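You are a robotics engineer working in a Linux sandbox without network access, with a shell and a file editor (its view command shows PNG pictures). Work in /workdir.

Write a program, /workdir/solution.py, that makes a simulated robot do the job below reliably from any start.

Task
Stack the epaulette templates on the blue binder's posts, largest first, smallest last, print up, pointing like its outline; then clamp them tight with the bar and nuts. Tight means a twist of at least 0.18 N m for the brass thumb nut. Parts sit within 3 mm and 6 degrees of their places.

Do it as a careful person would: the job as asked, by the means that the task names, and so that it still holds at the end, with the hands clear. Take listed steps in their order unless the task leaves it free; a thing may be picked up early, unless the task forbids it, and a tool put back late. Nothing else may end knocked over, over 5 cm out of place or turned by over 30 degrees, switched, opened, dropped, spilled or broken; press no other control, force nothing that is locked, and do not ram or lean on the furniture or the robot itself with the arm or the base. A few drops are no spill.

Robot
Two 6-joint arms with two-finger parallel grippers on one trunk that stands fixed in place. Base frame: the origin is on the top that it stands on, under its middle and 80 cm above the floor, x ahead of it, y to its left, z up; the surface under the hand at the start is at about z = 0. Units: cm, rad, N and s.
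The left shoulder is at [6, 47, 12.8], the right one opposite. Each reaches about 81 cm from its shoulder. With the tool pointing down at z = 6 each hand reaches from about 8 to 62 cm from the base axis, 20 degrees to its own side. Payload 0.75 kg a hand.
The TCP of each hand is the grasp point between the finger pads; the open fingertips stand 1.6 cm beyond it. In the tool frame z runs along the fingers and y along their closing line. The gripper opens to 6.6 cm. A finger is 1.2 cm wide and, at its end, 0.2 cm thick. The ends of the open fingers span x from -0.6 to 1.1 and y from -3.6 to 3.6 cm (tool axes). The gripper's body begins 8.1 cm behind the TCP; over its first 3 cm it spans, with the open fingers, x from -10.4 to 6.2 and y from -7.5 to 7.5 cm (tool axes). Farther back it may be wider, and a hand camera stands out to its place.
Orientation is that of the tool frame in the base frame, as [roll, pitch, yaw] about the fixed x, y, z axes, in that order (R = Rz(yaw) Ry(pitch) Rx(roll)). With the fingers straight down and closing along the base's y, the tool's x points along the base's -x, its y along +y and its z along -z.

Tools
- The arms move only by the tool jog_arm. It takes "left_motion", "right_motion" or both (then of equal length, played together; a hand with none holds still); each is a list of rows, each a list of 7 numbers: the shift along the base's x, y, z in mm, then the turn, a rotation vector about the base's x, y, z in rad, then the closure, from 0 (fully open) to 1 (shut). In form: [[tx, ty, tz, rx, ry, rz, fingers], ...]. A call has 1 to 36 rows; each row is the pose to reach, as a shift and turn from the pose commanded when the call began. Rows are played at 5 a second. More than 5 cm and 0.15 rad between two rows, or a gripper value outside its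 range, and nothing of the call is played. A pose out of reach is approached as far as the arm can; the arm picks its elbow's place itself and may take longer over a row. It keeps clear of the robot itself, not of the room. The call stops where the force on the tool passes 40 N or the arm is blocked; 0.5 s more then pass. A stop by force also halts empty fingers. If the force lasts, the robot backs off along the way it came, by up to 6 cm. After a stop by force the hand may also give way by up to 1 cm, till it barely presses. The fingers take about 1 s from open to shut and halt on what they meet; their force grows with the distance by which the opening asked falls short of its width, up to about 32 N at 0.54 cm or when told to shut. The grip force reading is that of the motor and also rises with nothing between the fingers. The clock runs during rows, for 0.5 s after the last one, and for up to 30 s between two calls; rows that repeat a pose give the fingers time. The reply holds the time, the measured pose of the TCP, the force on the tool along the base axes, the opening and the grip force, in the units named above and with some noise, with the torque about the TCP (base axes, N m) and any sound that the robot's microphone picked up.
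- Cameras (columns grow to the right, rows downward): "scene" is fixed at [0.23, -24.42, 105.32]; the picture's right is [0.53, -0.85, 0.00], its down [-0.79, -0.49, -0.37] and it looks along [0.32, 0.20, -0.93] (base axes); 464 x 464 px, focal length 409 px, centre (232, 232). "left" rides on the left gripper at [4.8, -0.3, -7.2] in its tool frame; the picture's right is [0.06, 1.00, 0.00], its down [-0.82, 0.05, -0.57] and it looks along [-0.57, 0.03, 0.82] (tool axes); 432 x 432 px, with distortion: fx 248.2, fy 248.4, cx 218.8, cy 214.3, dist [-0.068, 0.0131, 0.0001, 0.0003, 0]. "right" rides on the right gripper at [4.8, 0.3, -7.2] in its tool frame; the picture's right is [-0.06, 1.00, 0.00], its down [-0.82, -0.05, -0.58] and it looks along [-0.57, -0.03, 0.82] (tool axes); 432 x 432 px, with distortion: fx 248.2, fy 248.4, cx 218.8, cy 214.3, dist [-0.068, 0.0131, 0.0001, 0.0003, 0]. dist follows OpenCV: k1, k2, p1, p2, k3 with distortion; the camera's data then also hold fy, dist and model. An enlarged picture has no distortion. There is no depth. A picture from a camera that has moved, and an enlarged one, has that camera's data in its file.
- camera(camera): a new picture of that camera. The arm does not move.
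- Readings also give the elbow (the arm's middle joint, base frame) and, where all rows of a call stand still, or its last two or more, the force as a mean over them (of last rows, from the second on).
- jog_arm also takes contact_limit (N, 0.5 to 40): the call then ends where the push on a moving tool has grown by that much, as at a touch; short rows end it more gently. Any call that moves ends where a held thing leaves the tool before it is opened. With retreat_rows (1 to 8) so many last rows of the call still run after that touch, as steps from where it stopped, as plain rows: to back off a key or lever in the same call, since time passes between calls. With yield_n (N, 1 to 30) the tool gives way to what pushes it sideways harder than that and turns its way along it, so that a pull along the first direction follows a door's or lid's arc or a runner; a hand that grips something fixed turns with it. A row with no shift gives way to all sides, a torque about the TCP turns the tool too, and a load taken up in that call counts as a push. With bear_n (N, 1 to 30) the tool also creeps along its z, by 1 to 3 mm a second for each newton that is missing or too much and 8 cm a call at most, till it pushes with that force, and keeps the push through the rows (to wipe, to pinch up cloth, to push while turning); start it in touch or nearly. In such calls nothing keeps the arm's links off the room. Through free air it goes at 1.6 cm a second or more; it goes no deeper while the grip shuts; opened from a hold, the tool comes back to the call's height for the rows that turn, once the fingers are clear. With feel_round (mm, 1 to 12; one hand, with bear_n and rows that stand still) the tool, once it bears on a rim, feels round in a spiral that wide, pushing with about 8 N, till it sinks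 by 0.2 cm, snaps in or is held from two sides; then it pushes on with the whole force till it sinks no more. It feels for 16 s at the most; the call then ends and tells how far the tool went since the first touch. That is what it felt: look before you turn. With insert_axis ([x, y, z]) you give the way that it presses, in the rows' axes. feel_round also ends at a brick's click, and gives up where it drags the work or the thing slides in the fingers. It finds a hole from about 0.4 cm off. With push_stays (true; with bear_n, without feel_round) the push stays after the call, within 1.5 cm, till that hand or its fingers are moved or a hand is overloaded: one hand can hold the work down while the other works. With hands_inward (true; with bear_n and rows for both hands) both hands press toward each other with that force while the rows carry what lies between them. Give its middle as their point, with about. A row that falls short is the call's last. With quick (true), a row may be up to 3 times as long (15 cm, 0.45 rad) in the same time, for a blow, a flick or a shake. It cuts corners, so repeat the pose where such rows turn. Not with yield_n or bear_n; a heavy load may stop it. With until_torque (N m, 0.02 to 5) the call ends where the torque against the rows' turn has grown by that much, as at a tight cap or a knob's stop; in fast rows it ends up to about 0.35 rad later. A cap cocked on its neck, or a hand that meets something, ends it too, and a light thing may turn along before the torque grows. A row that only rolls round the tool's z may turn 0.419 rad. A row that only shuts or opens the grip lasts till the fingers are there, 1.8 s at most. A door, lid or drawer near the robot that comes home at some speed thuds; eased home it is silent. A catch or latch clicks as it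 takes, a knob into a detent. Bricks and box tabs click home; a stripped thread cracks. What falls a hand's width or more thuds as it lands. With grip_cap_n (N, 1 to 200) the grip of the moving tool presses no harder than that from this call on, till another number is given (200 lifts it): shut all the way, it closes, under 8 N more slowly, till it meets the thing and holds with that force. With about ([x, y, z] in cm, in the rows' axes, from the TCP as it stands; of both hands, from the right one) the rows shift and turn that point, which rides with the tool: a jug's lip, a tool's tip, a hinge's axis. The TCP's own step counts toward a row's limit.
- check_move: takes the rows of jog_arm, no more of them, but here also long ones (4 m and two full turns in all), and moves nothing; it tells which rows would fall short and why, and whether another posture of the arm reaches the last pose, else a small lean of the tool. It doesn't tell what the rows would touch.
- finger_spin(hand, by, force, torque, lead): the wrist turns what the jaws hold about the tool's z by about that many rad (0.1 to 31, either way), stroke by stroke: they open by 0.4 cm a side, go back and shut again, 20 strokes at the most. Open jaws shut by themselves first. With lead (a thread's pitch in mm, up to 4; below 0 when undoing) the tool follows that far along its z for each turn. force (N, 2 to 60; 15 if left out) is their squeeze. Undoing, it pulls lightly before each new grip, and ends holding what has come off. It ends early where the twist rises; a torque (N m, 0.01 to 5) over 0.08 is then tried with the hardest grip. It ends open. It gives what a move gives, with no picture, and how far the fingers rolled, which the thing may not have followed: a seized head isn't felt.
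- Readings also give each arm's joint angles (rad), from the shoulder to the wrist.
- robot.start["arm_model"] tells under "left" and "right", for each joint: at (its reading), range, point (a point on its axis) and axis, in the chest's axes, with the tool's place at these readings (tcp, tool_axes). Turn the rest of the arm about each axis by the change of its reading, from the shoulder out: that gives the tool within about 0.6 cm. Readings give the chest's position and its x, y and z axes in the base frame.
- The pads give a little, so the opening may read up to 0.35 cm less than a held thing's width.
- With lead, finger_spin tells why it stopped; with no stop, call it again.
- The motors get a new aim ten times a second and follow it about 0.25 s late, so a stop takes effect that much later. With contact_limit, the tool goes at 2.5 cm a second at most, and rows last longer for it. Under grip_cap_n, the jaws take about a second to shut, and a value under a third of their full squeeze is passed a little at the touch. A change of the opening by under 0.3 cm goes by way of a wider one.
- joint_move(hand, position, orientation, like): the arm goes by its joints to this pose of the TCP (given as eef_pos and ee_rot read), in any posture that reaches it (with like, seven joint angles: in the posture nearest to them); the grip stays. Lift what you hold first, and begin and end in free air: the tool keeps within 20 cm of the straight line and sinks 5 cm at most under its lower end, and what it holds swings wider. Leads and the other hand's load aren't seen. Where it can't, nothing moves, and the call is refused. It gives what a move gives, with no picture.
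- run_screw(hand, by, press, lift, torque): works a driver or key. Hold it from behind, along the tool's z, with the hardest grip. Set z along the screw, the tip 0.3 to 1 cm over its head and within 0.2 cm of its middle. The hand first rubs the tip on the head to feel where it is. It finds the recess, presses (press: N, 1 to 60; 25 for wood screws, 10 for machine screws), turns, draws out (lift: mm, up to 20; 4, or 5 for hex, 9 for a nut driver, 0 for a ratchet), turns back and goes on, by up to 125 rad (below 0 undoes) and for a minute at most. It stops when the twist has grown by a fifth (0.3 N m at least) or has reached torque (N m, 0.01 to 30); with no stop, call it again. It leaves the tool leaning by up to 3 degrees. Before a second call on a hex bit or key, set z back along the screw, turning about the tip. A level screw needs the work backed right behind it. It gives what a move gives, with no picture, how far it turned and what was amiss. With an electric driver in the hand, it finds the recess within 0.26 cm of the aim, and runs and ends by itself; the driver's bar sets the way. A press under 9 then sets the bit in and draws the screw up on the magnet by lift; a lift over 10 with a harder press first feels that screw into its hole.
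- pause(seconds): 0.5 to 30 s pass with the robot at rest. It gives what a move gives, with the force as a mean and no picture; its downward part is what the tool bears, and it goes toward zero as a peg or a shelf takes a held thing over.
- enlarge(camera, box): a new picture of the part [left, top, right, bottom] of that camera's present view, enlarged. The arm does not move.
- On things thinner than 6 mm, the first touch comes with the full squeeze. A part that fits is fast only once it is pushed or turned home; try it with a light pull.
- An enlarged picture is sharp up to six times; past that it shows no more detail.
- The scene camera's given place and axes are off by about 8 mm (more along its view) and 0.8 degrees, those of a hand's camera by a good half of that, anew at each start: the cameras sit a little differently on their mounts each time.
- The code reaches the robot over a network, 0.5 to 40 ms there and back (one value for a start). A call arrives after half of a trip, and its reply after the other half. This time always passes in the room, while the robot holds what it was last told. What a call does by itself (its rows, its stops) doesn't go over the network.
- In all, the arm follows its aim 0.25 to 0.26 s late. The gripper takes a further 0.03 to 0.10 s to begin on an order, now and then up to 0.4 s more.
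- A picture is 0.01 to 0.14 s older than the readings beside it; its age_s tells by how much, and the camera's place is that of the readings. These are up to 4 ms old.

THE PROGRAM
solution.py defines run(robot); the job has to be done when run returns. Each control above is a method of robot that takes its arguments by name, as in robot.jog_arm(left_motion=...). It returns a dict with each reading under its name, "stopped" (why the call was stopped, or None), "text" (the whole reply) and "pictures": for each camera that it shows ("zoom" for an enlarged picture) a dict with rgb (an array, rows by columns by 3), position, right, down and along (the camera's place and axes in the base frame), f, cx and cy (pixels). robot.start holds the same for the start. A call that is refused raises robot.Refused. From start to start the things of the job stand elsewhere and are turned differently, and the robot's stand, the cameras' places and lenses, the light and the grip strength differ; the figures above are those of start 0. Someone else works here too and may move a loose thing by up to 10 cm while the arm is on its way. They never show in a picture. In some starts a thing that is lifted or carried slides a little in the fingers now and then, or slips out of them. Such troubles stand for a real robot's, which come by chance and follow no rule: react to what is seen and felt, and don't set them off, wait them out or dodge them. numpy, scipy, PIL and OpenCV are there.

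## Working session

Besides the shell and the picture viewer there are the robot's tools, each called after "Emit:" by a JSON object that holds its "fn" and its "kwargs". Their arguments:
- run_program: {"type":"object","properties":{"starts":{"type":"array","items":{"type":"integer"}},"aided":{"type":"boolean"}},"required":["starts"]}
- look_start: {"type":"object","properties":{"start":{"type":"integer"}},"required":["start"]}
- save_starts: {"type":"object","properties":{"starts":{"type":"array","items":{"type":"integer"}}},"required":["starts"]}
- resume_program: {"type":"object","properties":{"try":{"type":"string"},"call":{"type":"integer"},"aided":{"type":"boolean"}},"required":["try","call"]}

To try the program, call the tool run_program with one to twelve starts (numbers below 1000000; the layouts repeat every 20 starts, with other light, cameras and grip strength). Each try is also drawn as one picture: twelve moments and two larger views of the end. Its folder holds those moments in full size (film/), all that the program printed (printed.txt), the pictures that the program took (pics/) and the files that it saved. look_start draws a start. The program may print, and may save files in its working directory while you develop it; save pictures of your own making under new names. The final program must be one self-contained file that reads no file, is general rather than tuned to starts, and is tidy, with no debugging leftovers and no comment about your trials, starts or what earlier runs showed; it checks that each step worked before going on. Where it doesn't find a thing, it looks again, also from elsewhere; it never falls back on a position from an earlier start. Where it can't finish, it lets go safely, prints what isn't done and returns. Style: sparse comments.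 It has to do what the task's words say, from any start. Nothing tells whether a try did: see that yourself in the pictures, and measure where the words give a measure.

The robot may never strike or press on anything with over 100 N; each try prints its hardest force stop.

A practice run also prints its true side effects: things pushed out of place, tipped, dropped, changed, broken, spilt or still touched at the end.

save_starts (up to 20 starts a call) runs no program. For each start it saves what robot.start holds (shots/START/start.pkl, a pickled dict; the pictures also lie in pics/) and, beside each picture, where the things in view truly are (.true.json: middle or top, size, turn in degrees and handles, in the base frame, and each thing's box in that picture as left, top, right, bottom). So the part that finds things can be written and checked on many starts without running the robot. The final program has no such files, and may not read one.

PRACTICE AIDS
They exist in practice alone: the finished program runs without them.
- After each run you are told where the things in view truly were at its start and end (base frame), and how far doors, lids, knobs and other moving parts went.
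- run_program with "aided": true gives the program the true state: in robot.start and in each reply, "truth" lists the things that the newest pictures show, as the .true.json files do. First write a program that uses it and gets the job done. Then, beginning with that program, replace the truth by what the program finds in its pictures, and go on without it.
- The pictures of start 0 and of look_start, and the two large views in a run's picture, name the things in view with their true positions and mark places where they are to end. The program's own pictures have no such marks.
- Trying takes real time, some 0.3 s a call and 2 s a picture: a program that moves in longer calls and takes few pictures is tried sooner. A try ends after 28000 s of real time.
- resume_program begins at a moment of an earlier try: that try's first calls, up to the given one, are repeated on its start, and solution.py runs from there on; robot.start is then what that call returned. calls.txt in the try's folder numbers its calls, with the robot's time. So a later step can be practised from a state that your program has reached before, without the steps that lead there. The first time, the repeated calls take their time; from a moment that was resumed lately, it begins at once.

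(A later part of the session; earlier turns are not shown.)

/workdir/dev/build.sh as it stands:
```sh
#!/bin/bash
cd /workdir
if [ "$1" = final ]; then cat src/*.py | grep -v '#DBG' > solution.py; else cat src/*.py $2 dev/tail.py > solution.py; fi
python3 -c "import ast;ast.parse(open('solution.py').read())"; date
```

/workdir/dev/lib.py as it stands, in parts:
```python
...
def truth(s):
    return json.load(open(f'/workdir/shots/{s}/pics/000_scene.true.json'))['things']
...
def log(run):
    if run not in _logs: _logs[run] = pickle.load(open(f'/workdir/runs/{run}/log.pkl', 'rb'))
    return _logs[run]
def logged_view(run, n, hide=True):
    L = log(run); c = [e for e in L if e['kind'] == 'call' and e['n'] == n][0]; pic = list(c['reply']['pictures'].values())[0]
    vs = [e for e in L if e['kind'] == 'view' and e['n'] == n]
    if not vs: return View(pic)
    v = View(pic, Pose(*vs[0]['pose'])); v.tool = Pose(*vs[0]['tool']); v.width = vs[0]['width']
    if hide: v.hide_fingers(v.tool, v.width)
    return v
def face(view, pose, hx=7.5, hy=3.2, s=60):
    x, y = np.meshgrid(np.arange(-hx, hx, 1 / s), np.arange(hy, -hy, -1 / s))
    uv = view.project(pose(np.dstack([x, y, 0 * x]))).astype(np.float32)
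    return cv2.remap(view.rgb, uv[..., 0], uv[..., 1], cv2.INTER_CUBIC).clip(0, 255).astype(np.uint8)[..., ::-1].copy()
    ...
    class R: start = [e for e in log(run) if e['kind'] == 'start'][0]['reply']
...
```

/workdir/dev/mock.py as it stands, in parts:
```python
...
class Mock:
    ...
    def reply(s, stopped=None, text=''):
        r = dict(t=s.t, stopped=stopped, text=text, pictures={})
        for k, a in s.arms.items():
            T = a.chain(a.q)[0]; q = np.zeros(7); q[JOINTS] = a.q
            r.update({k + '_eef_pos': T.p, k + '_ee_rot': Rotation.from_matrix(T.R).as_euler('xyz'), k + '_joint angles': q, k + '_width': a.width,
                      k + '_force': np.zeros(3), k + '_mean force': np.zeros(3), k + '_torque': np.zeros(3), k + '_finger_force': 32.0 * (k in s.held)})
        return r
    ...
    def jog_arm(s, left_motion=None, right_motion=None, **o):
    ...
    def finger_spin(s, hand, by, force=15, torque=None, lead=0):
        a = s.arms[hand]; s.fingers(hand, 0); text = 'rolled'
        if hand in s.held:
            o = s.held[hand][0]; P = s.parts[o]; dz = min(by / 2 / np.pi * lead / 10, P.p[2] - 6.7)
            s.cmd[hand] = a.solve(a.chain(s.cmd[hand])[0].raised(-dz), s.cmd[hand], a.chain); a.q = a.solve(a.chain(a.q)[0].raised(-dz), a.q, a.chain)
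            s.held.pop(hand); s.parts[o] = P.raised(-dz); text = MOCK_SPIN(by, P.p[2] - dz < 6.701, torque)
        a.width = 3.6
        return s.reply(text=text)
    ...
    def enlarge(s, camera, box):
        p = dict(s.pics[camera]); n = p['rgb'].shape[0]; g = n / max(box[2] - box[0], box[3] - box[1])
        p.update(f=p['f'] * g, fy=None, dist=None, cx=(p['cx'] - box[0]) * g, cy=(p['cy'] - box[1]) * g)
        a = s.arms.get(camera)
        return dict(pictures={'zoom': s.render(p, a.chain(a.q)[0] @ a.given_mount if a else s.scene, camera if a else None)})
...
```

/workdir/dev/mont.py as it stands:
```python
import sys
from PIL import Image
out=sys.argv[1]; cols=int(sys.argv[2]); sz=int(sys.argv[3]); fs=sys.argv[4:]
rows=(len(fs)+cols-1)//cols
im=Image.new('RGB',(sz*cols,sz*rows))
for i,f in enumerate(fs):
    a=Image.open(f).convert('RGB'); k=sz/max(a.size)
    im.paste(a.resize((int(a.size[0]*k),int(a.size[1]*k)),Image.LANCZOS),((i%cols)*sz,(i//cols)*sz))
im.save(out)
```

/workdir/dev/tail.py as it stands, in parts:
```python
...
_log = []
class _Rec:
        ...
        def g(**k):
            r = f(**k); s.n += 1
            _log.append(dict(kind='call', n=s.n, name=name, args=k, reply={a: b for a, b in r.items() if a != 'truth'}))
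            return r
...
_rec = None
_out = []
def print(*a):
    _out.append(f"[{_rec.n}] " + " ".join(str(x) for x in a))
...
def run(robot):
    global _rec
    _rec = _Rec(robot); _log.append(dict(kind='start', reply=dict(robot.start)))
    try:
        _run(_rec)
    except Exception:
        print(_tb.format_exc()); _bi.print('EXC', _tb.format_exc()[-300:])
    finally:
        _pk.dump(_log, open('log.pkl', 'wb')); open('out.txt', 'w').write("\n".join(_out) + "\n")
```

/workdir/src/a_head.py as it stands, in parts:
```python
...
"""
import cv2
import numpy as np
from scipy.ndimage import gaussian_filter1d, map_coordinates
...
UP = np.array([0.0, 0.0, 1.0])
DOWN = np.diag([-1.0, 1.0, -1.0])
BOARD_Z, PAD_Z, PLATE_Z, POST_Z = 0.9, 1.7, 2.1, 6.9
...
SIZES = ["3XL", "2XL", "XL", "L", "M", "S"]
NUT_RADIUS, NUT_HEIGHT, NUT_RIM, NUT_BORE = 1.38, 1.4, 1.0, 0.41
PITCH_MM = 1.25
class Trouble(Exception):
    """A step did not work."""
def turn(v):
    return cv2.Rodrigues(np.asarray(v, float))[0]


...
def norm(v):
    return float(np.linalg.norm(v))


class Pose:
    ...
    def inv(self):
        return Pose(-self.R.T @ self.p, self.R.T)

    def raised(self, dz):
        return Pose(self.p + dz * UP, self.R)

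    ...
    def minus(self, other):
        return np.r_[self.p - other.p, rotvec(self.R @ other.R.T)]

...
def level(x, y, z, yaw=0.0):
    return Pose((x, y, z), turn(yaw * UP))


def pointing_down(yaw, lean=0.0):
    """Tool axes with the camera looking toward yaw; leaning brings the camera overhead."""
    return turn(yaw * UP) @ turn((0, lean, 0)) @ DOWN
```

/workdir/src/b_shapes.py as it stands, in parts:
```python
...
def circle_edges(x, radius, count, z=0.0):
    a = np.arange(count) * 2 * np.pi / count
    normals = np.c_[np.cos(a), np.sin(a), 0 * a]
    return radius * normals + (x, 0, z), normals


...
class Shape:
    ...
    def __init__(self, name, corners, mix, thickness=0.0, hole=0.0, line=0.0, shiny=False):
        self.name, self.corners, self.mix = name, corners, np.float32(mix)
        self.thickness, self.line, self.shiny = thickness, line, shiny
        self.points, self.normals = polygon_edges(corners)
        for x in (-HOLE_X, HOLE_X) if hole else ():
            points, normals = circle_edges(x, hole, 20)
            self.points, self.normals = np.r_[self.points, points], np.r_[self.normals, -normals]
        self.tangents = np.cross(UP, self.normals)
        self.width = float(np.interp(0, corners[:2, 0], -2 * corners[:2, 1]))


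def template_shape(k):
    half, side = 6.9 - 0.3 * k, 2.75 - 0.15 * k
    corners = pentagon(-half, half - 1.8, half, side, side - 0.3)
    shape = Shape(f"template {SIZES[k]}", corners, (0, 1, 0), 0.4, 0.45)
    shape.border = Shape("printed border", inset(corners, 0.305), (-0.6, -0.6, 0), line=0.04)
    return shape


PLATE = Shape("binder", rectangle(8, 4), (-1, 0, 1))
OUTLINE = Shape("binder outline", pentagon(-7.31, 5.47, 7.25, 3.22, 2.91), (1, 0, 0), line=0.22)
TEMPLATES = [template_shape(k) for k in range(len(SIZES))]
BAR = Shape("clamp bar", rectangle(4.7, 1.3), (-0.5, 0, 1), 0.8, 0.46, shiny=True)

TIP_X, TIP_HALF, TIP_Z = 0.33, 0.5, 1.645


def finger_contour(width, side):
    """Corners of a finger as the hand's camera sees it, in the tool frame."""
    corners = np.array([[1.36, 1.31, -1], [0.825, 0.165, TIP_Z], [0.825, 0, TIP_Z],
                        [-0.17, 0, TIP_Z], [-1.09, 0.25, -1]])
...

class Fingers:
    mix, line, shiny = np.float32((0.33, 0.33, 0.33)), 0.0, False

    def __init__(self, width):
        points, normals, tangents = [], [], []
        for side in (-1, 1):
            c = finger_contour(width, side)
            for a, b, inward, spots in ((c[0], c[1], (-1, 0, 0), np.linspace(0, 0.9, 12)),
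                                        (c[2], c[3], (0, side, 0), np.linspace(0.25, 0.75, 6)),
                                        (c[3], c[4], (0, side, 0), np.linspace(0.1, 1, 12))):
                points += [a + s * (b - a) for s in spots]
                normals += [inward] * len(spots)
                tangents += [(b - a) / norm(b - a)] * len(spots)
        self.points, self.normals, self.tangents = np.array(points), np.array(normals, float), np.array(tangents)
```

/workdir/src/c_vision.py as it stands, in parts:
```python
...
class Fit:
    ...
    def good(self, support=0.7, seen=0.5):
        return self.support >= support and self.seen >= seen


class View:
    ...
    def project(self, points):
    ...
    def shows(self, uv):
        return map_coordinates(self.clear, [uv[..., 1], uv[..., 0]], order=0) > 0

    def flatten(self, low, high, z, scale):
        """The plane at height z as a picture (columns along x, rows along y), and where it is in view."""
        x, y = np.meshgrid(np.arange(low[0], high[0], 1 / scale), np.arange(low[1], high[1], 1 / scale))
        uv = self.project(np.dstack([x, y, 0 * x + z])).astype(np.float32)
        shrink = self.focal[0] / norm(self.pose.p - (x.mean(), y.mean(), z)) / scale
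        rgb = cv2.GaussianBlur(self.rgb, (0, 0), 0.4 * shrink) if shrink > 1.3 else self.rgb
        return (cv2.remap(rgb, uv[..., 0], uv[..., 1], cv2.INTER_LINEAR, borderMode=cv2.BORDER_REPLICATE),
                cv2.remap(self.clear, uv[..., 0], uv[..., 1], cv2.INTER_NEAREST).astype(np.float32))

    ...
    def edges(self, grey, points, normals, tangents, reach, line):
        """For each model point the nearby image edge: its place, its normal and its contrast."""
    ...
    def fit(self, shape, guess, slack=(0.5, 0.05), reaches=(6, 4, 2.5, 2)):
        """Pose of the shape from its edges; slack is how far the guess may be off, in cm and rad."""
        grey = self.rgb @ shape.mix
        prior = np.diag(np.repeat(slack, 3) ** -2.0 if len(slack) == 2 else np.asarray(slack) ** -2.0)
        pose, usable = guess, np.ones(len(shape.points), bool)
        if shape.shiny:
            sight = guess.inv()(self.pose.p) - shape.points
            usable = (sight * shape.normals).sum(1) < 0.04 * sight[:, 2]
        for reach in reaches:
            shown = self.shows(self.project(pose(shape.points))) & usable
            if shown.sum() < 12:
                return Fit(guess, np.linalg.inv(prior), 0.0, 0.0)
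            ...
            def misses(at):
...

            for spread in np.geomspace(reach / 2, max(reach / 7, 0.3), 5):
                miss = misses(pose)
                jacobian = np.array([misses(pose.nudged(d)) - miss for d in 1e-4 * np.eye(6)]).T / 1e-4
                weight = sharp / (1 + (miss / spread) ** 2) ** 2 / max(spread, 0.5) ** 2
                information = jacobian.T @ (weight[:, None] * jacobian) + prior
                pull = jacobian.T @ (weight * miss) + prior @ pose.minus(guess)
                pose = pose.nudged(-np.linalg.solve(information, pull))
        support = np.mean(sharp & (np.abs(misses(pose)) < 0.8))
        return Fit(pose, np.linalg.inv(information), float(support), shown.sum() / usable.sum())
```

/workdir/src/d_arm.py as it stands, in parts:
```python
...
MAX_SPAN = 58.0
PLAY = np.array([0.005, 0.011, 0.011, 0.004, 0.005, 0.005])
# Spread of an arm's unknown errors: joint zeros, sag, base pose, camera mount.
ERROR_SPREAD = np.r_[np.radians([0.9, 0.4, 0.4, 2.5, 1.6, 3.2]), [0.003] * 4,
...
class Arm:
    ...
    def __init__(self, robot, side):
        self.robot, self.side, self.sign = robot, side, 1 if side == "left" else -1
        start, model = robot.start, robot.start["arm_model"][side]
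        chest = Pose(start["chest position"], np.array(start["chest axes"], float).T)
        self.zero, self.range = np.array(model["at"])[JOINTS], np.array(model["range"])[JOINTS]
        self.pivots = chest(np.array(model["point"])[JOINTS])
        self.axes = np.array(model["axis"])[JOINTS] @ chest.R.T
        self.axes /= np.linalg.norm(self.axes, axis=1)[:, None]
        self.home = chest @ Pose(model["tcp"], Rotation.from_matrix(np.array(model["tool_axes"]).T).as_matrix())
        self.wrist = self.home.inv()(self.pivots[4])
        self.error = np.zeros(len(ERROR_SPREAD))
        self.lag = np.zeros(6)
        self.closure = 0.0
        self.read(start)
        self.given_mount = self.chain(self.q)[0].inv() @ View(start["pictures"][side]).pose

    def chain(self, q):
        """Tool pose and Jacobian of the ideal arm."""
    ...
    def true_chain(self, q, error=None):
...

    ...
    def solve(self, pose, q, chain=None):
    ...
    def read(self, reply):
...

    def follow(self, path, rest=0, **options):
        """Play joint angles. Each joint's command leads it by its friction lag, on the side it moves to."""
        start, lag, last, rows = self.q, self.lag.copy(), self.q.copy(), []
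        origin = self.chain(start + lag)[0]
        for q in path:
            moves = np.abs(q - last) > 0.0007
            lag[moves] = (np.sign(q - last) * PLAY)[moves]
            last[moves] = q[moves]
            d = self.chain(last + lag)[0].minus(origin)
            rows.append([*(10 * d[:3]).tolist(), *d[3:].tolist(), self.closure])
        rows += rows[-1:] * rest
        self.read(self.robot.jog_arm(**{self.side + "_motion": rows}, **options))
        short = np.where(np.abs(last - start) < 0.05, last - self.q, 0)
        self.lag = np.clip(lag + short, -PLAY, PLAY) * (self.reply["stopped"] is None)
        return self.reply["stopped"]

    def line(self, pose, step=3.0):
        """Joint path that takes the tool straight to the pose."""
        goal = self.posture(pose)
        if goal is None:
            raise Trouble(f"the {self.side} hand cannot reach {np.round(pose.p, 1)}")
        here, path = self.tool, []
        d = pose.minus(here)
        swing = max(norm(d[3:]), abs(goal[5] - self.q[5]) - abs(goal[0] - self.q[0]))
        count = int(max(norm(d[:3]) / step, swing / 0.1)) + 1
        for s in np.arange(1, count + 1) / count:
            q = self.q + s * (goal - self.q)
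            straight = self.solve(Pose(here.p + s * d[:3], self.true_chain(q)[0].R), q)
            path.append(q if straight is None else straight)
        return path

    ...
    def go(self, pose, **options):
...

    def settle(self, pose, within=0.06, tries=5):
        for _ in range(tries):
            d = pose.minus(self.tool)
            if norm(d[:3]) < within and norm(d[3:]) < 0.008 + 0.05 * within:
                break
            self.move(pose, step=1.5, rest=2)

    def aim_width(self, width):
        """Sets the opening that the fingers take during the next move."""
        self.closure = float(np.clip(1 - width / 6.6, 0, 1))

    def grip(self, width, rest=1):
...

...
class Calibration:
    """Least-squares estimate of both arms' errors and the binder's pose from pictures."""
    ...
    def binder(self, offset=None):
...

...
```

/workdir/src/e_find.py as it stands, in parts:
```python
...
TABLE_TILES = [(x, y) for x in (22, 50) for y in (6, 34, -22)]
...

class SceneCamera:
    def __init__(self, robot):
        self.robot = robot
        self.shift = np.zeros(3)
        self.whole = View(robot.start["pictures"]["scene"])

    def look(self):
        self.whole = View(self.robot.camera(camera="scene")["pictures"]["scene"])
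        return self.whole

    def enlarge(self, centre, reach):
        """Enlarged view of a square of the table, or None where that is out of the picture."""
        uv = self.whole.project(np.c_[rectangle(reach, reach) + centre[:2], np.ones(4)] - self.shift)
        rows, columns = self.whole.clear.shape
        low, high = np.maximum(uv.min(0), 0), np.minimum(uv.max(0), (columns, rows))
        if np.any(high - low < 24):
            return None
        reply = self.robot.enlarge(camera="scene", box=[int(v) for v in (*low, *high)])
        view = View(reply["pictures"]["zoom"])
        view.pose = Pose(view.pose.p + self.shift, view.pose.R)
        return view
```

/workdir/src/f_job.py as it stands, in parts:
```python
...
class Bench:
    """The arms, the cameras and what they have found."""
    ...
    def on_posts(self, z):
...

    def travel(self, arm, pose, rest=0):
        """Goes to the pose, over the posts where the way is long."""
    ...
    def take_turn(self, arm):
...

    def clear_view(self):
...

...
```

View /tmp/m.png

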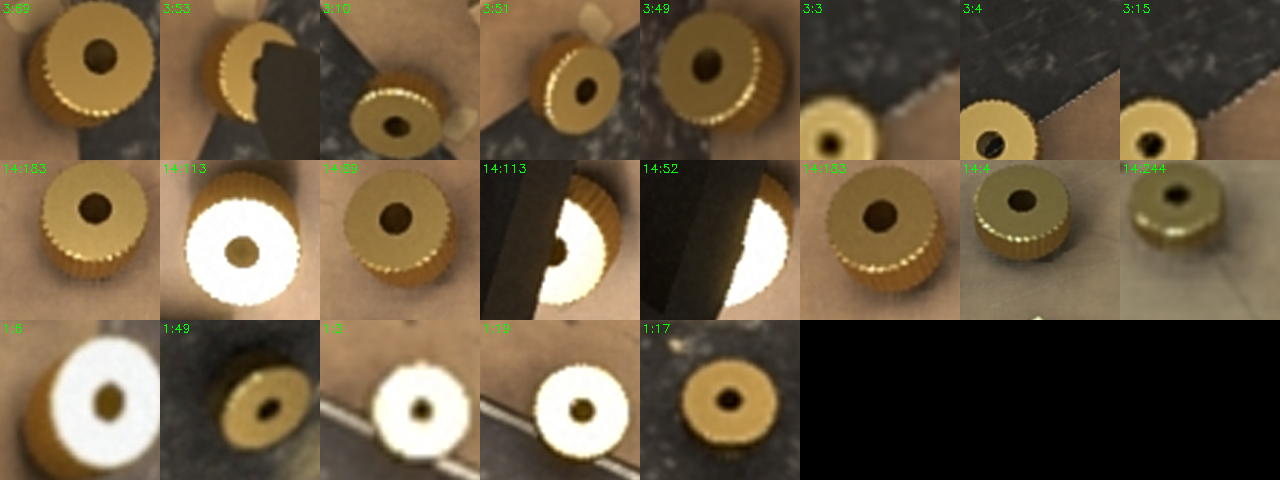

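```bash
cd /workdir && python3 dev/mont.py /tmp/m.png 3 330 runs/004_start0/pics/005_zoom.png runs/004_start0/pics/010_zoom.png runs/004_start0/pics/016_zoom.png; python3 - <<'E'
exec(open('/workdir/dev/lib.py').read())
for s in range(20):
    T=truth(s); bar=[t for t in T if t['name']=='clamp bar']
    bx,by=(bar[0]['centre'][0]+7.5,bar[0]['centre'][1]) if bar else (np.nan,np.nan)
    print(s,(bx,by),[(round(t['centre'][0]-bx,1),round(t['centre'][1]-by,1),t['centre'][2],t['tilt']) for t in T if 'nut' in t['name']])
E
```

```text
0 (26.5, 14.0) [(18.8, 9.6, 0.7, 0), (-6.0, -11.6, 1.6, 0)]
1 (31.5, 4.0) [(21.1, 7.5, 0.7, 0), (-11.3, -12.3, 1.6, 0)]
2 (31.5, 9.0) [(17.4, 22.3, 0.7, 0), (-1.0, 10.9, 1.6, 0)]
3 (26.5, 14.0) [(11.7, 6.6, 1.6, 0), (-10.6, 9.8, 1.6, 0)]
4 (26.5, 4.0) [(10.5, -1.8, 1.6, 0), (-10.8, -10.2, 1.6, 0)]
5 (31.5, 9.0) [(5.9, 13.0, 1.6, 0), (-4.9, -9.1, 1.6, 0)]
6 (31.5, 9.0) [(16.4, 12.5, 0.7, 0), (10.1, 7.5, 1.6, 0)]
7 (31.5, 9.0) [(20.2, 9.7, 0.7, 0), (-5.9, 8.8, 1.6, 0)]
8 (26.5, 14.0) [(16.3, 22.9, 0.7, 0), (-2.8, -11.9, 1.6, 0)]
9 (26.5, 14.0) [(9.9, -12.2, 1.6, 0), (-5.3, -10.9, 1.6, 0)]
10 (26.5, 14.0) [(-4.0, 11.1, 1.6, 0), (5.0, -11.6, 1.6, 0)]
11 (31.5, 9.0) [(15.6, 13.1, 0.7, 0), (-9.0, -10.0, 1.6, 0)]
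12 (31.5, -1.0) [(-5.3, 9.0, 1.6, 0), (-10.4, -8.2, 1.6, 0)]
13 (26.5, 14.0) [(-8.7, -10.5, 1.6, 0), (11.0, -4.1, 1.6, 0)]
14 (31.5, 14.0) [(-5.4, -11.0, 1.6, 0), (2.3, -13.3, 1.6, 0)]
15 (26.5, 14.0) [(-5.2, 8.4, 1.6, 0), (9.0, 12.1, 1.6, 0)]
16 (31.5, 9.0) [(13.3, 23.2, 0.7, 0), (10.3, 6.5, 1.6, 0)]
17 (31.5, 9.0) [(21.3, 8.1, 0.7, 0), (-8.7, 12.7, 1.6, 0)]
18 (31.5, 9.0) [(12.5, 7.4, 1.2, 46), (-5.9, -10.4, 1.6, 0)]
19 (31.5, 9.0) [(18.6, 13.2, 0.7, 0), (-10.0, -10.0, 1.6, 0)]
```

View /tmp/m.png

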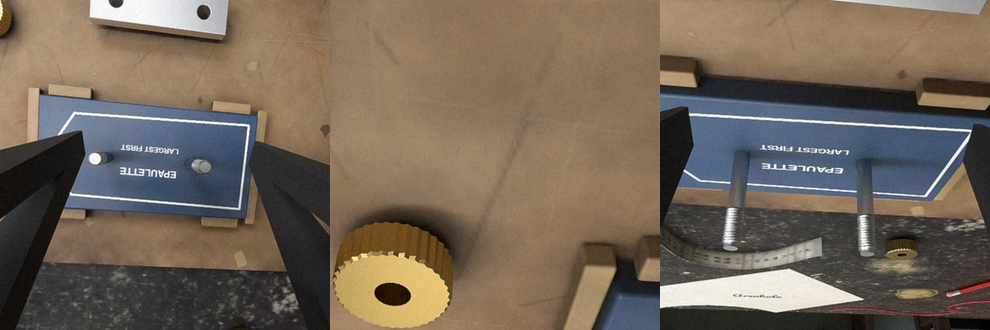

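```bash
cd /workdir && python3 - <<'E'
p='src/b_shapes.py'
s=open(p).read()
s=s.replace('''        self.width = float(np.interp(0, corners[:2, 0], -2 * corners[:2, 1]))
''','''        self.width = float(np.interp(0, corners[:2, 0], -2 * corners[:2, 1]))

    def tone(self, view, pose):
        return view.rgb @ self.mix


class Nut:
    """The nut's face. It mirrors the light, so its edges are told by how far colours are from its own."""
    name, width, thickness, line, shiny = "thumb nut", 2 * NUT_RADIUS, NUT_HEIGHT, 0.0, False

    def __init__(self):
        (rim, outward), (bore, inward) = circle_edges(0, NUT_RADIUS, 40), circle_edges(0, NUT_BORE, 24)
        self.points, self.normals = np.r_[rim, bore], np.r_[outward, -inward]
        self.tangents = np.cross(UP, self.normals)
        self.face = np.r_[circle_edges(0, 0.75, 16)[0], circle_edges(0, 1.0, 16)[0]]

    def colour(self, view, pose):
        return np.median(view.colours(pose(self.face)), 0)

    def tone(self, view, pose):
        return -np.linalg.norm(cv2.GaussianBlur(view.rgb, (0, 0), 0.5) - self.colour(view, pose), axis=2)
''')
s=s.replace('''shiny=True)
''','''shiny=True)
NUT = Nut()
''')
s=s.replace('''class Fingers:
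    mix, line, shiny = np.float32((0.33, 0.33, 0.33)), 0.0, False
''','''class Fingers:
    line, shiny = 0.0, False
''')
s=s.replace('''np.array(normals, float), np.array(tangents)
''','''np.array(normals, float), np.array(tangents)

    def tone(self, view, pose):
        return view.rgb.mean(2)
''')
open(p,'w').write(s)
p='src/c_vision.py'
s=open(p).read()
s=s.replace("        grey = self.rgb @ shape.mix\n        prior","        grey = shape.tone(self, guess)\n        prior")
s=s.replace('''    def flatten(''','''    def colours(self, points):
        uv = self.project(points)
        uv = uv[self.shows(uv)].astype(np.float32)
        return cv2.remap(self.rgb, uv[None], None, cv2.INTER_LINEAR)[0] if len(uv) else np.zeros((1, 3), np.float32)

    def flatten(''')
s=s.rstrip('\n')+'''

    def best_fit(self, shape, guesses, slack, reaches=(7, 4, 2.5, 2), enough=0.93):
        best = None
        for guess in guesses:
            fit = self.fit(shape, guess, slack, reaches)
            if best is None or fit.support * (fit.seen > 0.4) > best.support * (best.seen > 0.4) + 0.02:
                best = fit
            if best.good(enough):
                break
        return best


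'''
open(p,'w').write(s)
p='src/e_find.py'
s=open(p).read()
s=s.replace('''class SceneCamera:''','''def dark_spots(view, centre, reach, z, count):
    """Places on the plane z where something the size of the nut's bore is darker than all round it."""
    scale, low = 8, np.asarray(centre[:2]) - reach - 1
    rgb, clear = view.flatten(low, low + 2 * reach + 2, z, scale)
    light = np.log(cv2.GaussianBlur(rgb.mean(2), (0, 0), 1.0) + 15)
    ring = cv2.circle(np.zeros((13, 13), np.uint8), (6, 6), 6, 1)
    depth = (cv2.erode(light, ring) - light) * cv2.erode(clear, ring) * (cv2.blur(rgb[..., 0], (13, 13)) > 45)
    for _ in range(count):
        _, top, _, spot = cv2.minMaxLoc(depth)
        if top > 0.15:
            yield np.r_[low + np.array(spot) / scale, z]
        cv2.circle(depth, spot, scale, 0.0, -1)


def fit_nut(view, bore, heights):
    """The nut whose bore is seen at this point: level at one of the heights, or else tilted."""
    sight = bore - view.pose.p
    pixels = view.focal[0] / norm(sight)
    reaches = np.maximum(pixels * np.array([0.25, 0.15, 0.1, 0.08]), 2)
    points = [bore + sight * (z - bore[2]) / sight[2] for z in heights]
    fits = [view.fit(NUT, Pose(p), (0.3, 0.3, 0.01, 0.003, 0.003, 0.01), reaches) for p in points]
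    fit = max(fits, key=lambda fit: fit.support)
    if fit.support < 0.7:
        guesses = [Pose(np.mean(points, 0), turn(tilt * axis))
                   for tilt in (0.35, 0.8, 1.2) for axis in circle_edges(0, 1, 8)[0]]
        guesses = [guess for guess in guesses if guess.R[:, 2] @ sight < -0.35 * norm(sight)]
        tilted = view.best_fit(NUT, guesses, (0.4, 0.2), reaches, 0.85)
        if tilted.support > fit.support + 0.15:
            fit = tilted
    return fit


def is_brass(colour):
    red, green, blue = colour
    return blue < 0.8 * min(red, green) or min(colour) > 190


def spot_nuts(view, centre, reach, count=6):
    heights = (BOARD_Z + NUT_HEIGHT, NUT_HEIGHT)
    fits = [fit_nut(view, bore, heights) for bore in dark_spots(view, centre, reach, np.mean(heights), count)]
    return [fit for fit in fits if fit.good(0.6, 0.7) and is_brass(NUT.colour(view, fit.pose))]


class SceneCamera:''')
open(p,'w').write(s)
E
cat > /tmp/a.py <<'E'
exec(open('/workdir/dev/lib.py').read())
N={3:[[38.2,20.6,2.3],[15.9,23.8,2.3]],14:[[26.1,3,2.3],[33.8,.7,2.3]],1:[[52.6,11.5,1.4],[20.2,-8.3,2.3]]}
for run,s in [('009_start3',3),('009_start14',14),('009_start1',1)]:
    for n in range(14,20):
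        v=logged_view(run,n); t=time.time()
        c=TABLE_TILES[n-14]; out=[]
        for b in dark_spots(v,c,15,1.85,6):
            f=fit_nut(v,b,(2.3,1.4)); d=min(norm((f.pose.p-q)[:2]) for q in N[s])
            if f.support>.45 or d<2: out.append(f"{'NUT' if d<2.5 else 'no'} {f.support:.2f} z{f.pose.p[2]:.1f} t{np.degrees(f.pose.tilt):.0f} {int(is_brass(NUT.colour(v,f.pose)))}")
        print(s,n,f'{time.time()-t:.1f}s',out)
    out=[]
    for e in log(run):
        if e['kind']=='view' and e['n']>20:
            v=logged_view(run,e['n'])
            for q in N[s]:
                if v.shows(v.project(Pose(q)(NUT.points))).all() and norm(v.pose.p-q)<26:
                    b=list(dark_spots(v,q,1.5,1.85,1))
                    if not b: out.append(f"{e['n']}:miss"); continue
                    f=fit_nut(v,b[0],(2.3,1.4)); g=v.fit(NUT,f.pose,(.5,.5,.5,.003,.003,.01),(3,2))
                    out.append(f"{e['n']}:d{norm(v.pose.p-q):.0f} {f.support:.2f} z{f.pose.p[2]:.1f}/{g.pose.p[2]:.2f} t{np.degrees(f.pose.tilt):.0f}")
    print(out[:24])
E
python3 /tmp/a.py
```

```text
3 14 2.8s ['no 0.59 z2.3 t0 1', 'no 0.59 z2.3 t0 1']
3 15 2.2s ['no 0.59 z2.3 t0 1', 'NUT 0.95 z1.4 t0 1']
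3 16 2.7s ['no 0.48 z1.8 t78 1']
3 17 2.2s ['no 0.53 z1.8 t64 1', 'no 0.52 z1.7 t28 0', 'no 0.64 z1.8 t41 0']
3 18 2.3s ['NUT 1.00 z2.3 t0 1', 'no 0.48 z1.8 t69 1', 'no 0.48 z1.9 t42 0', 'no 0.64 z1.8 t53 0']
3 19 2.4s ['no 0.53 z1.8 t31 1', 'no 0.64 z1.9 t36 1', 'no 0.58 z1.8 t48 1']
['49:d22 0.77 z2.3/2.79 t0', '51:d23 0.86 z1.4/1.35 t0', '55:d20 0.83 z1.4/1.66 t0', '55:d24 0.84 z1.4/1.33 t0', '69:d19 0.78 z1.4/1.82 t0']
14 14 1.5s ['NUT 0.80 z1.4 t0 1', 'NUT 0.83 z1.4 t0 1', 'no 0.50 z2.3 t0 0', 'no 0.53 z1.4 t0 0']
14 15 1.9s ['no 0.52 z1.4 t0 0', 'no 0.52 z2.3 t0 0']
14 16 2.0s ['no 0.45 z1.8 t46 0']
14 17 1.1s []
14 18 2.0s ['no 0.50 z1.8 t28 0']
14 19 1.9s ['no 0.45 z2.3 t0 0', 'no 0.53 z1.8 t66 0', 'no 0.66 z1.7 t76 0']
['48:d24 1.00 z1.4/1.59 t0', '48:d24 1.00 z1.4/1.37 t0', '54:d21 1.00 z1.4/1.57 t0', '57:d24 0.89 z1.4/1.46 t0', '57:d20 0.70 z1.4/1.83 t0', '61:d20 0.64 z1.4/1.49 t0', '61:d22 0.80 z1.4/1.48 t0', '85:d20 1.00 z1.4/1.67 t0', '89:d24 0.91 z1.4/1.46 t0', '89:d20 0.61 z2.3/2.35 t0', '113:d19 1.00 z1.4/1.73 t0', '167:d21 0.81 z1.4/1.47 t0', '167:d19 0.75 z1.8/1.73 t13', '183:d21 0.81 z1.4/1.49 t0', '183:d19 0.61 z1.4/1.61 t0']
1 14 2.2s ['no 0.56 z2.3 t0 1', 'no 0.53 z2.3 t0 1', 'NUT 1.00 z1.4 t0 1', 'no 0.50 z1.9 t48 0']
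1 15 2.3s ['no 0.61 z1.8 t51 1', 'no 0.58 z1.8 t25 1']
1 16 2.2s ['NUT 1.00 z2.3 t0 1']
1 17 1.2s ['NUT 0.88 z1.4 t0 1', 'no 0.47 z1.8 t25 0', 'no 0.48 z1.8 t23 0']
1 18 2.1s ['no 0.48 z1.9 t24 1', 'no 0.55 z1.8 t61 1', 'no 0.48 z2.3 t0 1', 'no 0.69 z1.9 t58 0']
1 19 1.9s ['no 0.48 z1.8 t72 1', 'no 0.50 z2.3 t0 0']
[]
```

```bash
cd /workdir && cat > /tmp/a.py <<'E'
exec(open('/workdir/dev/lib.py').read())
N={3:[[38.2,20.6,2.3],[15.9,23.8,2.3]],14:[[26.1,3,2.3],[33.8,.7,2.3]]}
ims=[]
for run,s,ns in [('009_start3',3,(49,55,69)),('009_start14',14,(48,54,85,113,183))]:
    for n in ns:
        v=logged_view(run,n)
        for q in N[s]:
            if v.shows(v.project(Pose(q)(NUT.points))).all() and norm(v.pose.p-q)<26:
                b=list(dark_spots(v,q,1.5,2.3,1))[0]
                f=v.fit(NUT,Pose(b),(.3,.3,.01,.003,.003,.01),(3,2,2))
                im=cv2.resize(face(v,f.pose,2,2,50),(200,200)); 
                for r in (NUT_RADIUS,NUT_BORE): 
                    for a in np.arange(0,6.28,.2): cv2.circle(im,(int(100+50*r*np.cos(a)),int(100+50*r*np.sin(a))),0,(255,0,0),-1)
                ims.append(im)
                g=NUT.tone(v,f.pose); P=f.pose(NUT.points); t,a,c=v.edges(g,P,NUT.normals,NUT.tangents,3,0)
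                uv=v.project(P); k=((v.project(P+.01*NUT.normals)-uv)*a).sum(1)*100; off=((t-uv)*a).sum(1)/k
                near=NUT.normals[:40]@(v.pose.p-q)>0
                print(s,n,f.pose.p,'rim near/far',NUT_RADIUS+np.median(off[:40][near]).round(2),NUT_RADIUS+np.median(off[:40][~near]).round(2),'bore',(NUT_BORE-np.median(off[40:])).round(2))
ims+=[0*ims[0]]*(-len(ims)%6)
cv2.imwrite('/tmp/m.png',np.vstack([np.hstack(ims[i:i+6]) for i in range(0,len(ims),6)]))
E
python3 /tmp/a.py
```

```text
3 49 [38.62 21.74  2.3 ] rim near/far 1.5099999999999998 1.39 bore 0.43
3 55 [38.34 20.83  2.3 ] rim near/far 1.38 1.3699999999999999 bore 0.4
3 55 [16.1  24.06  2.3 ] rim near/far 1.2799999999999998 1.3299999999999998 bore 0.41
3 69 [38.31 20.84  2.3 ] rim near/far 1.38 1.3699999999999999 bore 0.41
14 48 [26.1   2.89  2.3 ] rim near/far 1.3499999999999999 1.3399999999999999 bore 0.4
14 48 [33.73  0.59  2.3 ] rim near/far 1.3499999999999999 1.2899999999999998 bore 0.38
14 54 [26.23  3.21  2.3 ] rim near/far 1.3499999999999999 1.3099999999999998 bore 0.4
14 85 [33.85  0.93  2.3 ] rim near/far 1.3299999999999998 1.3299999999999998 bore 0.4
14 113 [33.85  0.95  2.3 ] rim near/far 1.3199999999999998 1.3399999999999999 bore 0.39
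14 183 [26.33  3.11  2.3 ] rim near/far 1.2799999999999998 1.3599999999999999 bore 0.41
14 183 [34.13  1.13  2.3 ] rim near/far 1.4 1.2999999999999998 bore 0.41
```

View /tmp/m.png

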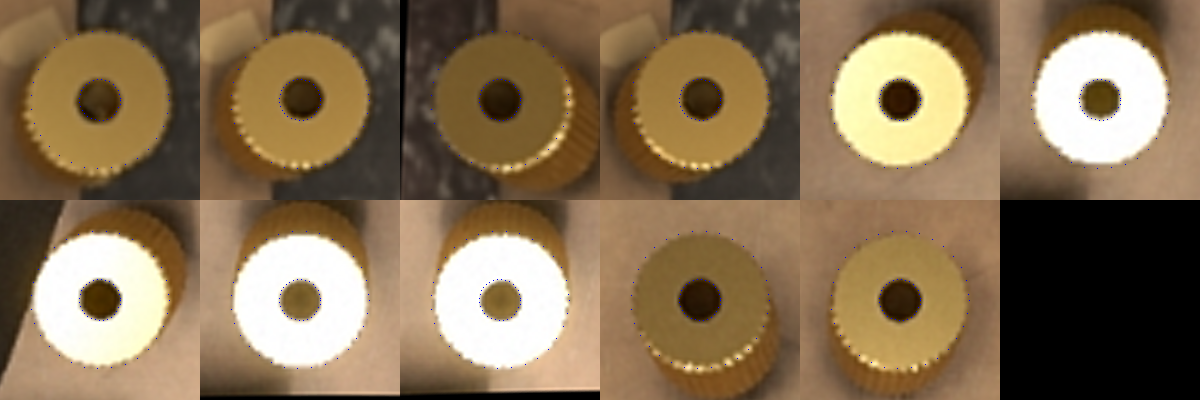

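```bash
cd /workdir && python3 - <<'E'
p='src/a_head.py'
s=open(p).read()
s=s.replace("NUT_RADIUS, NUT_HEIGHT, NUT_RIM, NUT_BORE = 1.38, 1.4, 1.0, 0.41","NUT_RADIUS, NUT_HEIGHT, NUT_BORE = 1.34, 1.4, 0.4")
s=s.replace('import cv2\n','from itertools import product\n\nimport cv2\n')
open(p,'w').write(s)
p='src/c_vision.py'
s=open(p).read()
s=s.replace("np.abs(misses(pose)) < 0.8))","np.abs(misses(pose)) < 0.4 * reaches[-1]))")
open(p,'w').write(s)
p='src/e_find.py'
s=open(p).read()
s=s.replace("np.array([0.25, 0.15, 0.1, 0.08])","np.array([0.3, 0.2, 0.15, 0.14])").replace("fit.good(0.6, 0.7) and is_brass","fit.good(0.7, 0.6) and is_brass")
s=s.replace('''class SceneCamera:''','''def crossing(rays):
    """The point nearest to the rays, each given by a camera's place and a point that it saw."""
    across = [np.eye(3) - np.outer(b - a, b - a) / norm(b - a) ** 2 for a, b in rays]
    return np.linalg.solve(sum(across), sum(m @ a for m, (a, _) in zip(across, rays)))


def roughness(view, points):
    """How much edge the picture shows at these points; a bare surface shows little."""
    light = np.log(cv2.GaussianBlur(view.rgb, (0, 0), 1.5) + 40)
    slope = np.hypot(cv2.Sobel(light, -1, 1, 0), cv2.Sobel(light, -1, 0, 1)).mean(2) / 8
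    uv = view.project(points)
    return np.where(view.shows(uv), map_coordinates(slope, [uv[..., 1], uv[..., 0]], order=1), 0.01)


class SceneCamera:''')
open(p,'w').write(s)
p='src/d_arm.py'
s=open(p).read()
s=s.replace("PLAY = np.array([0.005, 0.011, 0.011, 0.004, 0.005, 0.005])\n","""# How far friction lets each joint trail its command, and how uncertain a small step of it is.
PLAY = np.array([0.004, 0.012, 0.006, 0.003, 0.0025, 0.004])
JERK = np.array([0.0012, 0.003, 0.003, 0.002, 0.002, 0.002])
""")
s=s.replace("self.lag = np.zeros(6)","self.play, self.lag = PLAY.copy(), np.zeros(6)")
a=s.index("    def follow("); b=s.index("    def line(")
s=s[:a]+'''    def follow(self, path, rest=0, **options):
        """Play joint angles. Each joint's command leads it by its friction lag, on the side it moves to."""
        start, lag, last, rows = self.q, self.lag.copy(), self.q.copy(), []
        origin = self.chain(start + lag)[0]
        for q in path:
            moves = np.abs(q - last) > 0.0007
            lag[moves] = (np.sign(q - last) * self.play)[moves]
            last[moves] = q[moves]
            d = self.chain(last + lag)[0].minus(origin)
            rows.append([*(10 * d[:3]).tolist(), *d[3:].tolist(), self.closure])
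        if len(rows) == 1 and rest > 1:
            rows.insert(0, [0.6 * value for value in rows[0][:6]] + [self.closure])
        rows += rows[-1:] * rest
        self.read(self.robot.jog_arm(**{self.side + "_motion": rows}, **options))
        short = np.where(np.abs(last - start) < 0.05, last - self.q, 0)
        if rest > 1 and np.abs(last - start).max() < 0.05 and norm(self.force) < 8:
            learnt = self.play + 0.12 * np.sign(lag) * short * (lag * self.lag < 0)
            self.play = np.clip(learnt, 0.5 * PLAY, 1.8 * PLAY)
        self.lag = np.clip(lag + short, -self.play, self.play) * (self.reply["stopped"] is None)
        return self.reply["stopped"]

'''+s[b:]
a=s.index("    def settle("); b=s.index("    def aim_width(")
s=s[:a]+'''    def step(self, pose, point=(0, 0, 0), weights=(1, 1, 1, 4, 4, 4), within=0.0):
        """A small step toward the pose, by those joints that will bring the tool's point nearest."""
        tool, jacobian = self.true_chain(self.q)
        arm = tool.R @ point
        jacobian = np.r_[jacobian[:3] + np.cross(jacobian[3:].T, arm).T, jacobian[3:]] * np.c_[list(weights)]
        miss = (pose @ Pose(point)).minus(tool @ Pose(point)) * weights
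        best, change = norm(miss) ** 2, None
        if norm(miss) < within:
            return False
        for free in map(np.array, product((False, True), repeat=6)):
            dq = np.zeros(6)
            dq[free] = np.linalg.lstsq(jacobian[:, free], miss, rcond=1e-4)[0] if free.any() else 0
            doubt = free * JERK * np.where(dq * self.lag < 0, 1.5, 1) + 0.05 * np.abs(dq)
            cost = norm(jacobian @ dq - miss) ** 2 + norm(jacobian * doubt) ** 2
            if cost < best - 1e-9:
                best, change = cost, dq
        if change is None:
            return False
        if np.abs(change).max() > 0.06:
            self.go(pose, step=1.0, rest=2)
        elif self.follow([self.q + change], 2):
            raise Trouble(f"the {self.side} arm was {self.reply['stopped']}")
        return True

    def settle(self, pose, within, tries=4, **options):
        for _ in range(tries):
            if not self.step(pose, within=within, **options):
                break
            print("    trim", (self.tool.minus(pose) * np.repeat([10, 57.3], 3)).round(1), self.force)  #DBG

'''+s[b:]
open(p,'w').write(s)
E
cat > /tmp/exp_nut.py <<'E'
def nut_grasp(top, yaw, lean=0.0):
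    axes = pointing_down(yaw, lean)
    return Pose(top - axes @ (0, 0, TIP_Z - NUT_HEIGHT + 0.3), axes)

def show(arm, r):
    t = r["text"]; print("   TEXT", " | ".join(l for l in t.split("\n") if not l.startswith(("right", "chest", "left_elbow", "left joints", "left_joint", "left_ee"))))

def run(robot):
    bench = Bench(robot)
    arm = bench.arms[0]
    arm.read(robot.now); bench.arms[1].read(robot.now)
    bench.calibration = Calibration(bench.arms, level(34.3, 3.8, PLATE_Z, -np.pi / 2))
    bench.take_turn(arm)
    for guess, px in (((52.3, 11.5, 1.4), -3), ((20.2, -8.3, 2.3), 3)):
        guess = np.array(guess)
        out = guess - arm.pivots[1]; yaw = np.arctan2(out[1], out[0]) + np.pi
        global MAX_SPAN; MAX_SPAN = 58.9
        arm.closure = 0
        axes = pointing_down(yaw, 0.3)
        bench.travel(arm, Pose(guess + (0, 0, 8), axes), rest=3)
        v1 = arm.look(); fits = spot_nuts(v1, guess, 11)
        print("nuts", [(f.pose.p, round(f.support, 2), round(f.pose.tilt, 2)) for f in fits])
        f1 = min(fits, key=lambda f: norm(f.pose.p - guess))
        arm.aim_width(4.4)
        arm.go(nut_grasp(f1.pose.p + (0, 0, 2.2), yaw), rest=3)
        v2 = arm.look(); fits = spot_nuts(v2, f1.pose.p, 2, 2)
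        print("nuts", [(f.pose.p, round(f.support, 2), round(f.pose.tilt, 2)) for f in fits])
        top = crossing([(v1.pose.p, f1.pose.p), (v2.pose.p, fits[0].pose.p)])
        print("top", top)
        s = fits[0].pose.p - v2.pose.p; top = v2.pose.p + s * (guess[2] - v2.pose.p[2]) / s[2]
        print("top", top)
        arm.go(nut_grasp(top + (0, 0, 0.6), yaw), step=1.0, rest=1)
        arm.settle(nut_grasp(top, yaw), 0.07)
        arm.grip(0); show(arm, arm.reply)
        hold = arm.tool.inv()(top); print("hold", hold)
        arm.go(arm.tool.raised(3), step=1.5)
        post = bench.on_posts(POST_Z)((px, 0, 0)); out = post - arm.pivots[1]; yaw = np.arctan2(out[1], out[0]) + np.pi
        bench.travel(arm, nut_grasp(post + (0, 0, NUT_HEIGHT + 1.0), yaw), rest=3)
        v = arm.look(); f = v.fit(NUT, arm.tool @ Pose(hold, DOWN), (0.3, 0.3, 0.01, 0.1, 0.1, 0.01), (10, 6, 4, 3.5))
        hold = arm.tool.inv()(f.pose.p); print("held", f.support, f.seen, hold, np.degrees(f.pose.tilt))
        robot.enlarge(camera="left", box=[130, 100, 310, 280])
        tool_for = lambda gap: Pose(post + (0, 0, NUT_HEIGHT + gap) - pointing_down(yaw) @ hold, pointing_down(yaw))
        arm.settle(tool_for(0.3), 0.05, point=hold, weights=(1, 1, 0.3, 3, 3, 0.5))
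        for gap in (0.0, -0.2, -0.4):
            arm.step(tool_for(gap), point=hold, weights=(1, 1, 1, 3, 3, 0.5))
            print("gap", gap, (arm.tool @ Pose(hold)).p - post - (0, 0, NUT_HEIGHT), arm.force, arm.reply["left_mean force"])
        arm.look(); robot.enlarge(camera="left", box=[130, 100, 310, 280])
        for k in range(7):
            r = robot.finger_spin(hand="left", by=14.0 if k else 6.3, lead=1.25, torque=0.25); arm.read(r); arm.lag[:] = 0; show(arm, r)
            arm.aim_width(r["left_width"] + 0.4); arm.follow([arm.q], 2)
            v = arm.look(); robot.enlarge(camera="left", box=[130, 100, 310, 280])
            fits = spot_nuts(v, post, 3, 2) or [fit_nut(v, arm.tool(hold), [arm.tool(hold)[2]])]
            print("  tool", arm.tool(hold) - post, "nut top", crossing([(v.pose.p, fits[0].pose.p), (post, post + UP)]) - post, fits[0].support, "roll", arm.q[5])
        arm.grip(5); arm.go(arm.tool.raised(5), rest=3); arm.look()
    bench.clear_view()
    bench.scene.enlarge(bench.binder.p, 8)
E
python3 - <<'E'
p='/workdir/dev/tail.py'
s=open(p).read()
s=s.replace("    _rec = _Rec(robot); _log.append(dict(kind='start', reply=dict(robot.start)))\n","""    _rec = _Rec(robot); _rec.now = robot.start
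    if 'RESUME' in globals():
        _out.append(str(list(robot.start)))
        _rec.start = dict([e for e in _pk.load(open(f'/workdir/runs/{RESUME}/log.pkl', 'rb')) if e['kind'] == 'start'][0]['reply'])
    _log.append(dict(kind='start', reply=dict(_rec.start)))
""")
open(p,'w').write(s)
E
sed -i '1i RESUME = "009_start1"' /tmp/exp_nut.py; dev/build.sh x /tmp/exp_nut.py; tail -4 runs/009_start1/calls.txt
cat > /tmp/t.py <<'E'
exec(open('/workdir/dev/mock.py').read().split("if __name__")[0]); exec(open('/tmp/exp_nut.py').read())
m=Mock(1); m.now=m.start; run(m)
E
python3 /tmp/t.py 2>&1 | cut -c1-150 | sed -n '6,24p;$p'
```

```text
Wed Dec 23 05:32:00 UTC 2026
205 260.3 s camera
206 264.4 s jog_arm
207 268.2 s jog_arm
208 268.2 s enlarge
Traceback (most recent call last):
  File "/tmp/t.py", line 2, in <module>
    m=Mock(1); m.now=m.start; run(m)
                              ~~~^^^
  File "<string>", line 21, in run
  File "/workdir/src/f_job.py", line 36, in travel
    arm.go(pose, rest=rest)
    ~~~~~~^^^^^^^^^^^^^^^^^
  File "/workdir/src/d_arm.py", line 142, in go
    stopped = self.move(pose, **options)
  File "/workdir/src/d_arm.py", line 133, in move
    path = self.line(pose, step)
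  File "/workdir/src/d_arm.py", line 121, in line
    raise Trouble(f"the {self.side} hand cannot reach {np.round(pose.p, 1)}")
Trouble: the left hand cannot reach [52.3 11.5  9.4]
Trouble: the left hand cannot reach [52.3 11.5  9.4]
```

```bash
cd /workdir && sed -i 's/out = guess - arm.pivots\[1\]; yaw = np.arctan2(out\[1\], out\[0\]) + np.pi/out = guess - arm.pivots[1]; yaw = np.arctan2(out[1], out[0]) + 2.3/; s/out = post - arm.pivots\[1\]; yaw = np.arctan2(out\[1\], out\[0\]) + np.pi/out = post - arm.pivots[1]; yaw = np.arctan2(out[1], out[0]) + 0.5/' /tmp/exp_nut.py; dev/build.sh x /tmp/exp_nut.py; python3 /tmp/t.py 2>&1 | cut -c1-150 | sed -n '6,24p;$p'
```

```text
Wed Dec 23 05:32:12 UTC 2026
nuts [(array([52.56, 11.46,  1.4 ]), 1.0, 0.0)]
nuts [(array([52.56, 11.45,  1.41]), 1.0, 0.0)]
top [52.56 11.47  1.38]
top [52.56 11.46  1.4 ]
    trim [-0.   0.1  0.  -0.  -0.1  0. ] [0. 0. 0.]
   TEXT 
hold [ 0.01 -0.    0.55]
held 1.0 0.828125 [ 0.01 -0.    0.54] 0.7268989646463149
    trim [-0.  -0.1  0.2  0.5  0.4  0. ] [0. 0. 0.]
gap 0.0 [-0.01 -0.01 -0.  ] [0. 0. 0.] [0. 0. 0.]
gap -0.2 [-0.01 -0.01 -0.2 ] [0. 0. 0.] [0. 0. 0.]
gap -0.4 [-0.01 -0.01 -0.4 ] [0. 0. 0.] [0. 0. 0.]
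   TEXT rolled
  tool [-0.01 -0.    0.87] nut top [-0.   -0.    0.87] 1.0 roll 0.49979841973111555
   TEXT rolled
  tool [-0.01 -0.    0.58] nut top [-0.   -0.    0.59] 1.0 roll 0.499793355366366
   TEXT rolled
  tool [-0.01 -0.    0.3 ] nut top [-0.   -0.    0.31] 1.0 roll 0.49978834140495937
   TEXT rolled
  tool [-0.01 -0.   -0.25] nut top [-0.   -0.01 -0.21] 1.0 roll 0.49988245864632985
```

Emit:
{"fn": "resume_program", "kwargs": {"try": "009_start1", "call": 207}}

```text
start 1: the program ran to its end; ended at 458 s after 66 calls; force stops 0; side effects: none; picture: runs/010_start1/film.png
truly, at the start (base frame, cm): epaulette template middle [31.5, 25.8, 1.9], turned -90.0 degrees; epaulette template middle [23.5, -17.8, 1.9], turned -90.0 degrees; epaulette template middle [39.5, -17.8, 1.9], turned -90.0 degrees; epaulette template middle [23.5, 25.8, 1.9], turned -90.0 degrees; epaulette template middle [39.5, 25.8, 1.9], turned -90.0 degrees; epaulette template middle [31.5, -17.8, 1.9], turned -90.0 degrees; clamp bar middle [24.0, 4.0, 2.1], turned -90.0 degrees; brass thumb nut middle [52.6, 11.5, 0.7], turned -157.0 degrees; brass thumb nut middle [20.2, -8.3, 1.6], turned -89.0 degrees; template binder middle [34.5, 4.0, 3.9], turned -90.0 degrees; template board middle [31.5, 4.0, 0.9], turned -90.0 degrees; iron pattern weight middle [24.0, 40.0, 2.4], turned 90.0 degrees; rubber stamp middle [43.0, 41.0, 3.9], turned 115.0 degrees; iron pattern weight middle [31.5, 44.5, 2.4], turned 90.0 degrees; pencil middle [60.0, 28.0, 0.4], turned 158.0 degrees; tape measure middle [57.4, -29.7, 0.8], its own corners [[62.9, -55.5, 1.2], [50.6, 6.6, 1.6], [50.6, 6.5, 0.0], [62.8, -54.4, 0.0]], 50% lying open
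truly, at the end (base frame, cm): epaulette template middle [34.8, 3.8, 2.3], turned -90.0 degrees; epaulette template middle [34.8, 3.6, 2.7], turned -90.0 degrees; epaulette template middle [34.8, 3.7, 3.1], turned -90.0 degrees; epaulette template middle [34.8, 3.7, 3.5], turned -90.0 degrees; epaulette template middle [34.8, 3.8, 3.9], turned -90.0 degrees; epaulette template middle [34.7, 3.7, 4.2], turned -90.0 degrees; clamp bar middle [34.8, 3.6, 4.8], turned -89.0 degrees; brass thumb nut middle [34.8, 6.7, 6.4], turned 5.0 degrees; brass thumb nut middle [20.4, -8.5, 1.6], turned -89.0 degrees; template board middle [31.7, 3.8, 0.9], turned -90.0 degrees; template binder middle [34.8, 3.7, 3.9], turned -90.0 degrees; blank pattern card middle [31.2, -46.5, 0.1], turned 90.0 degrees; cuff tab pattern middle [53.5, -47.9, 0.1], turned 90.0 degrees; waist tab pattern middle [54.5, -47.2, 0.3], turned 90.0 degrees; pocket facing pattern middle [54.2, -47.1, 0.2], turned 90.0 degrees; pocket flap pattern middle [56.0, -42.9, 0.4], turned 90.0 degrees
EXC ent call last):
  File "solution.py", line 1115, in run
    _run(_rec)
    ~~~~^^^^^^
  File "solution.py", line 1054, in run
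    top = crossing([(v1.pose.p, f1.pose.p), (v2.pose.p, fits[0].pose.p)])
                                                        ~~~~^^^
IndexError: list index out of range
```

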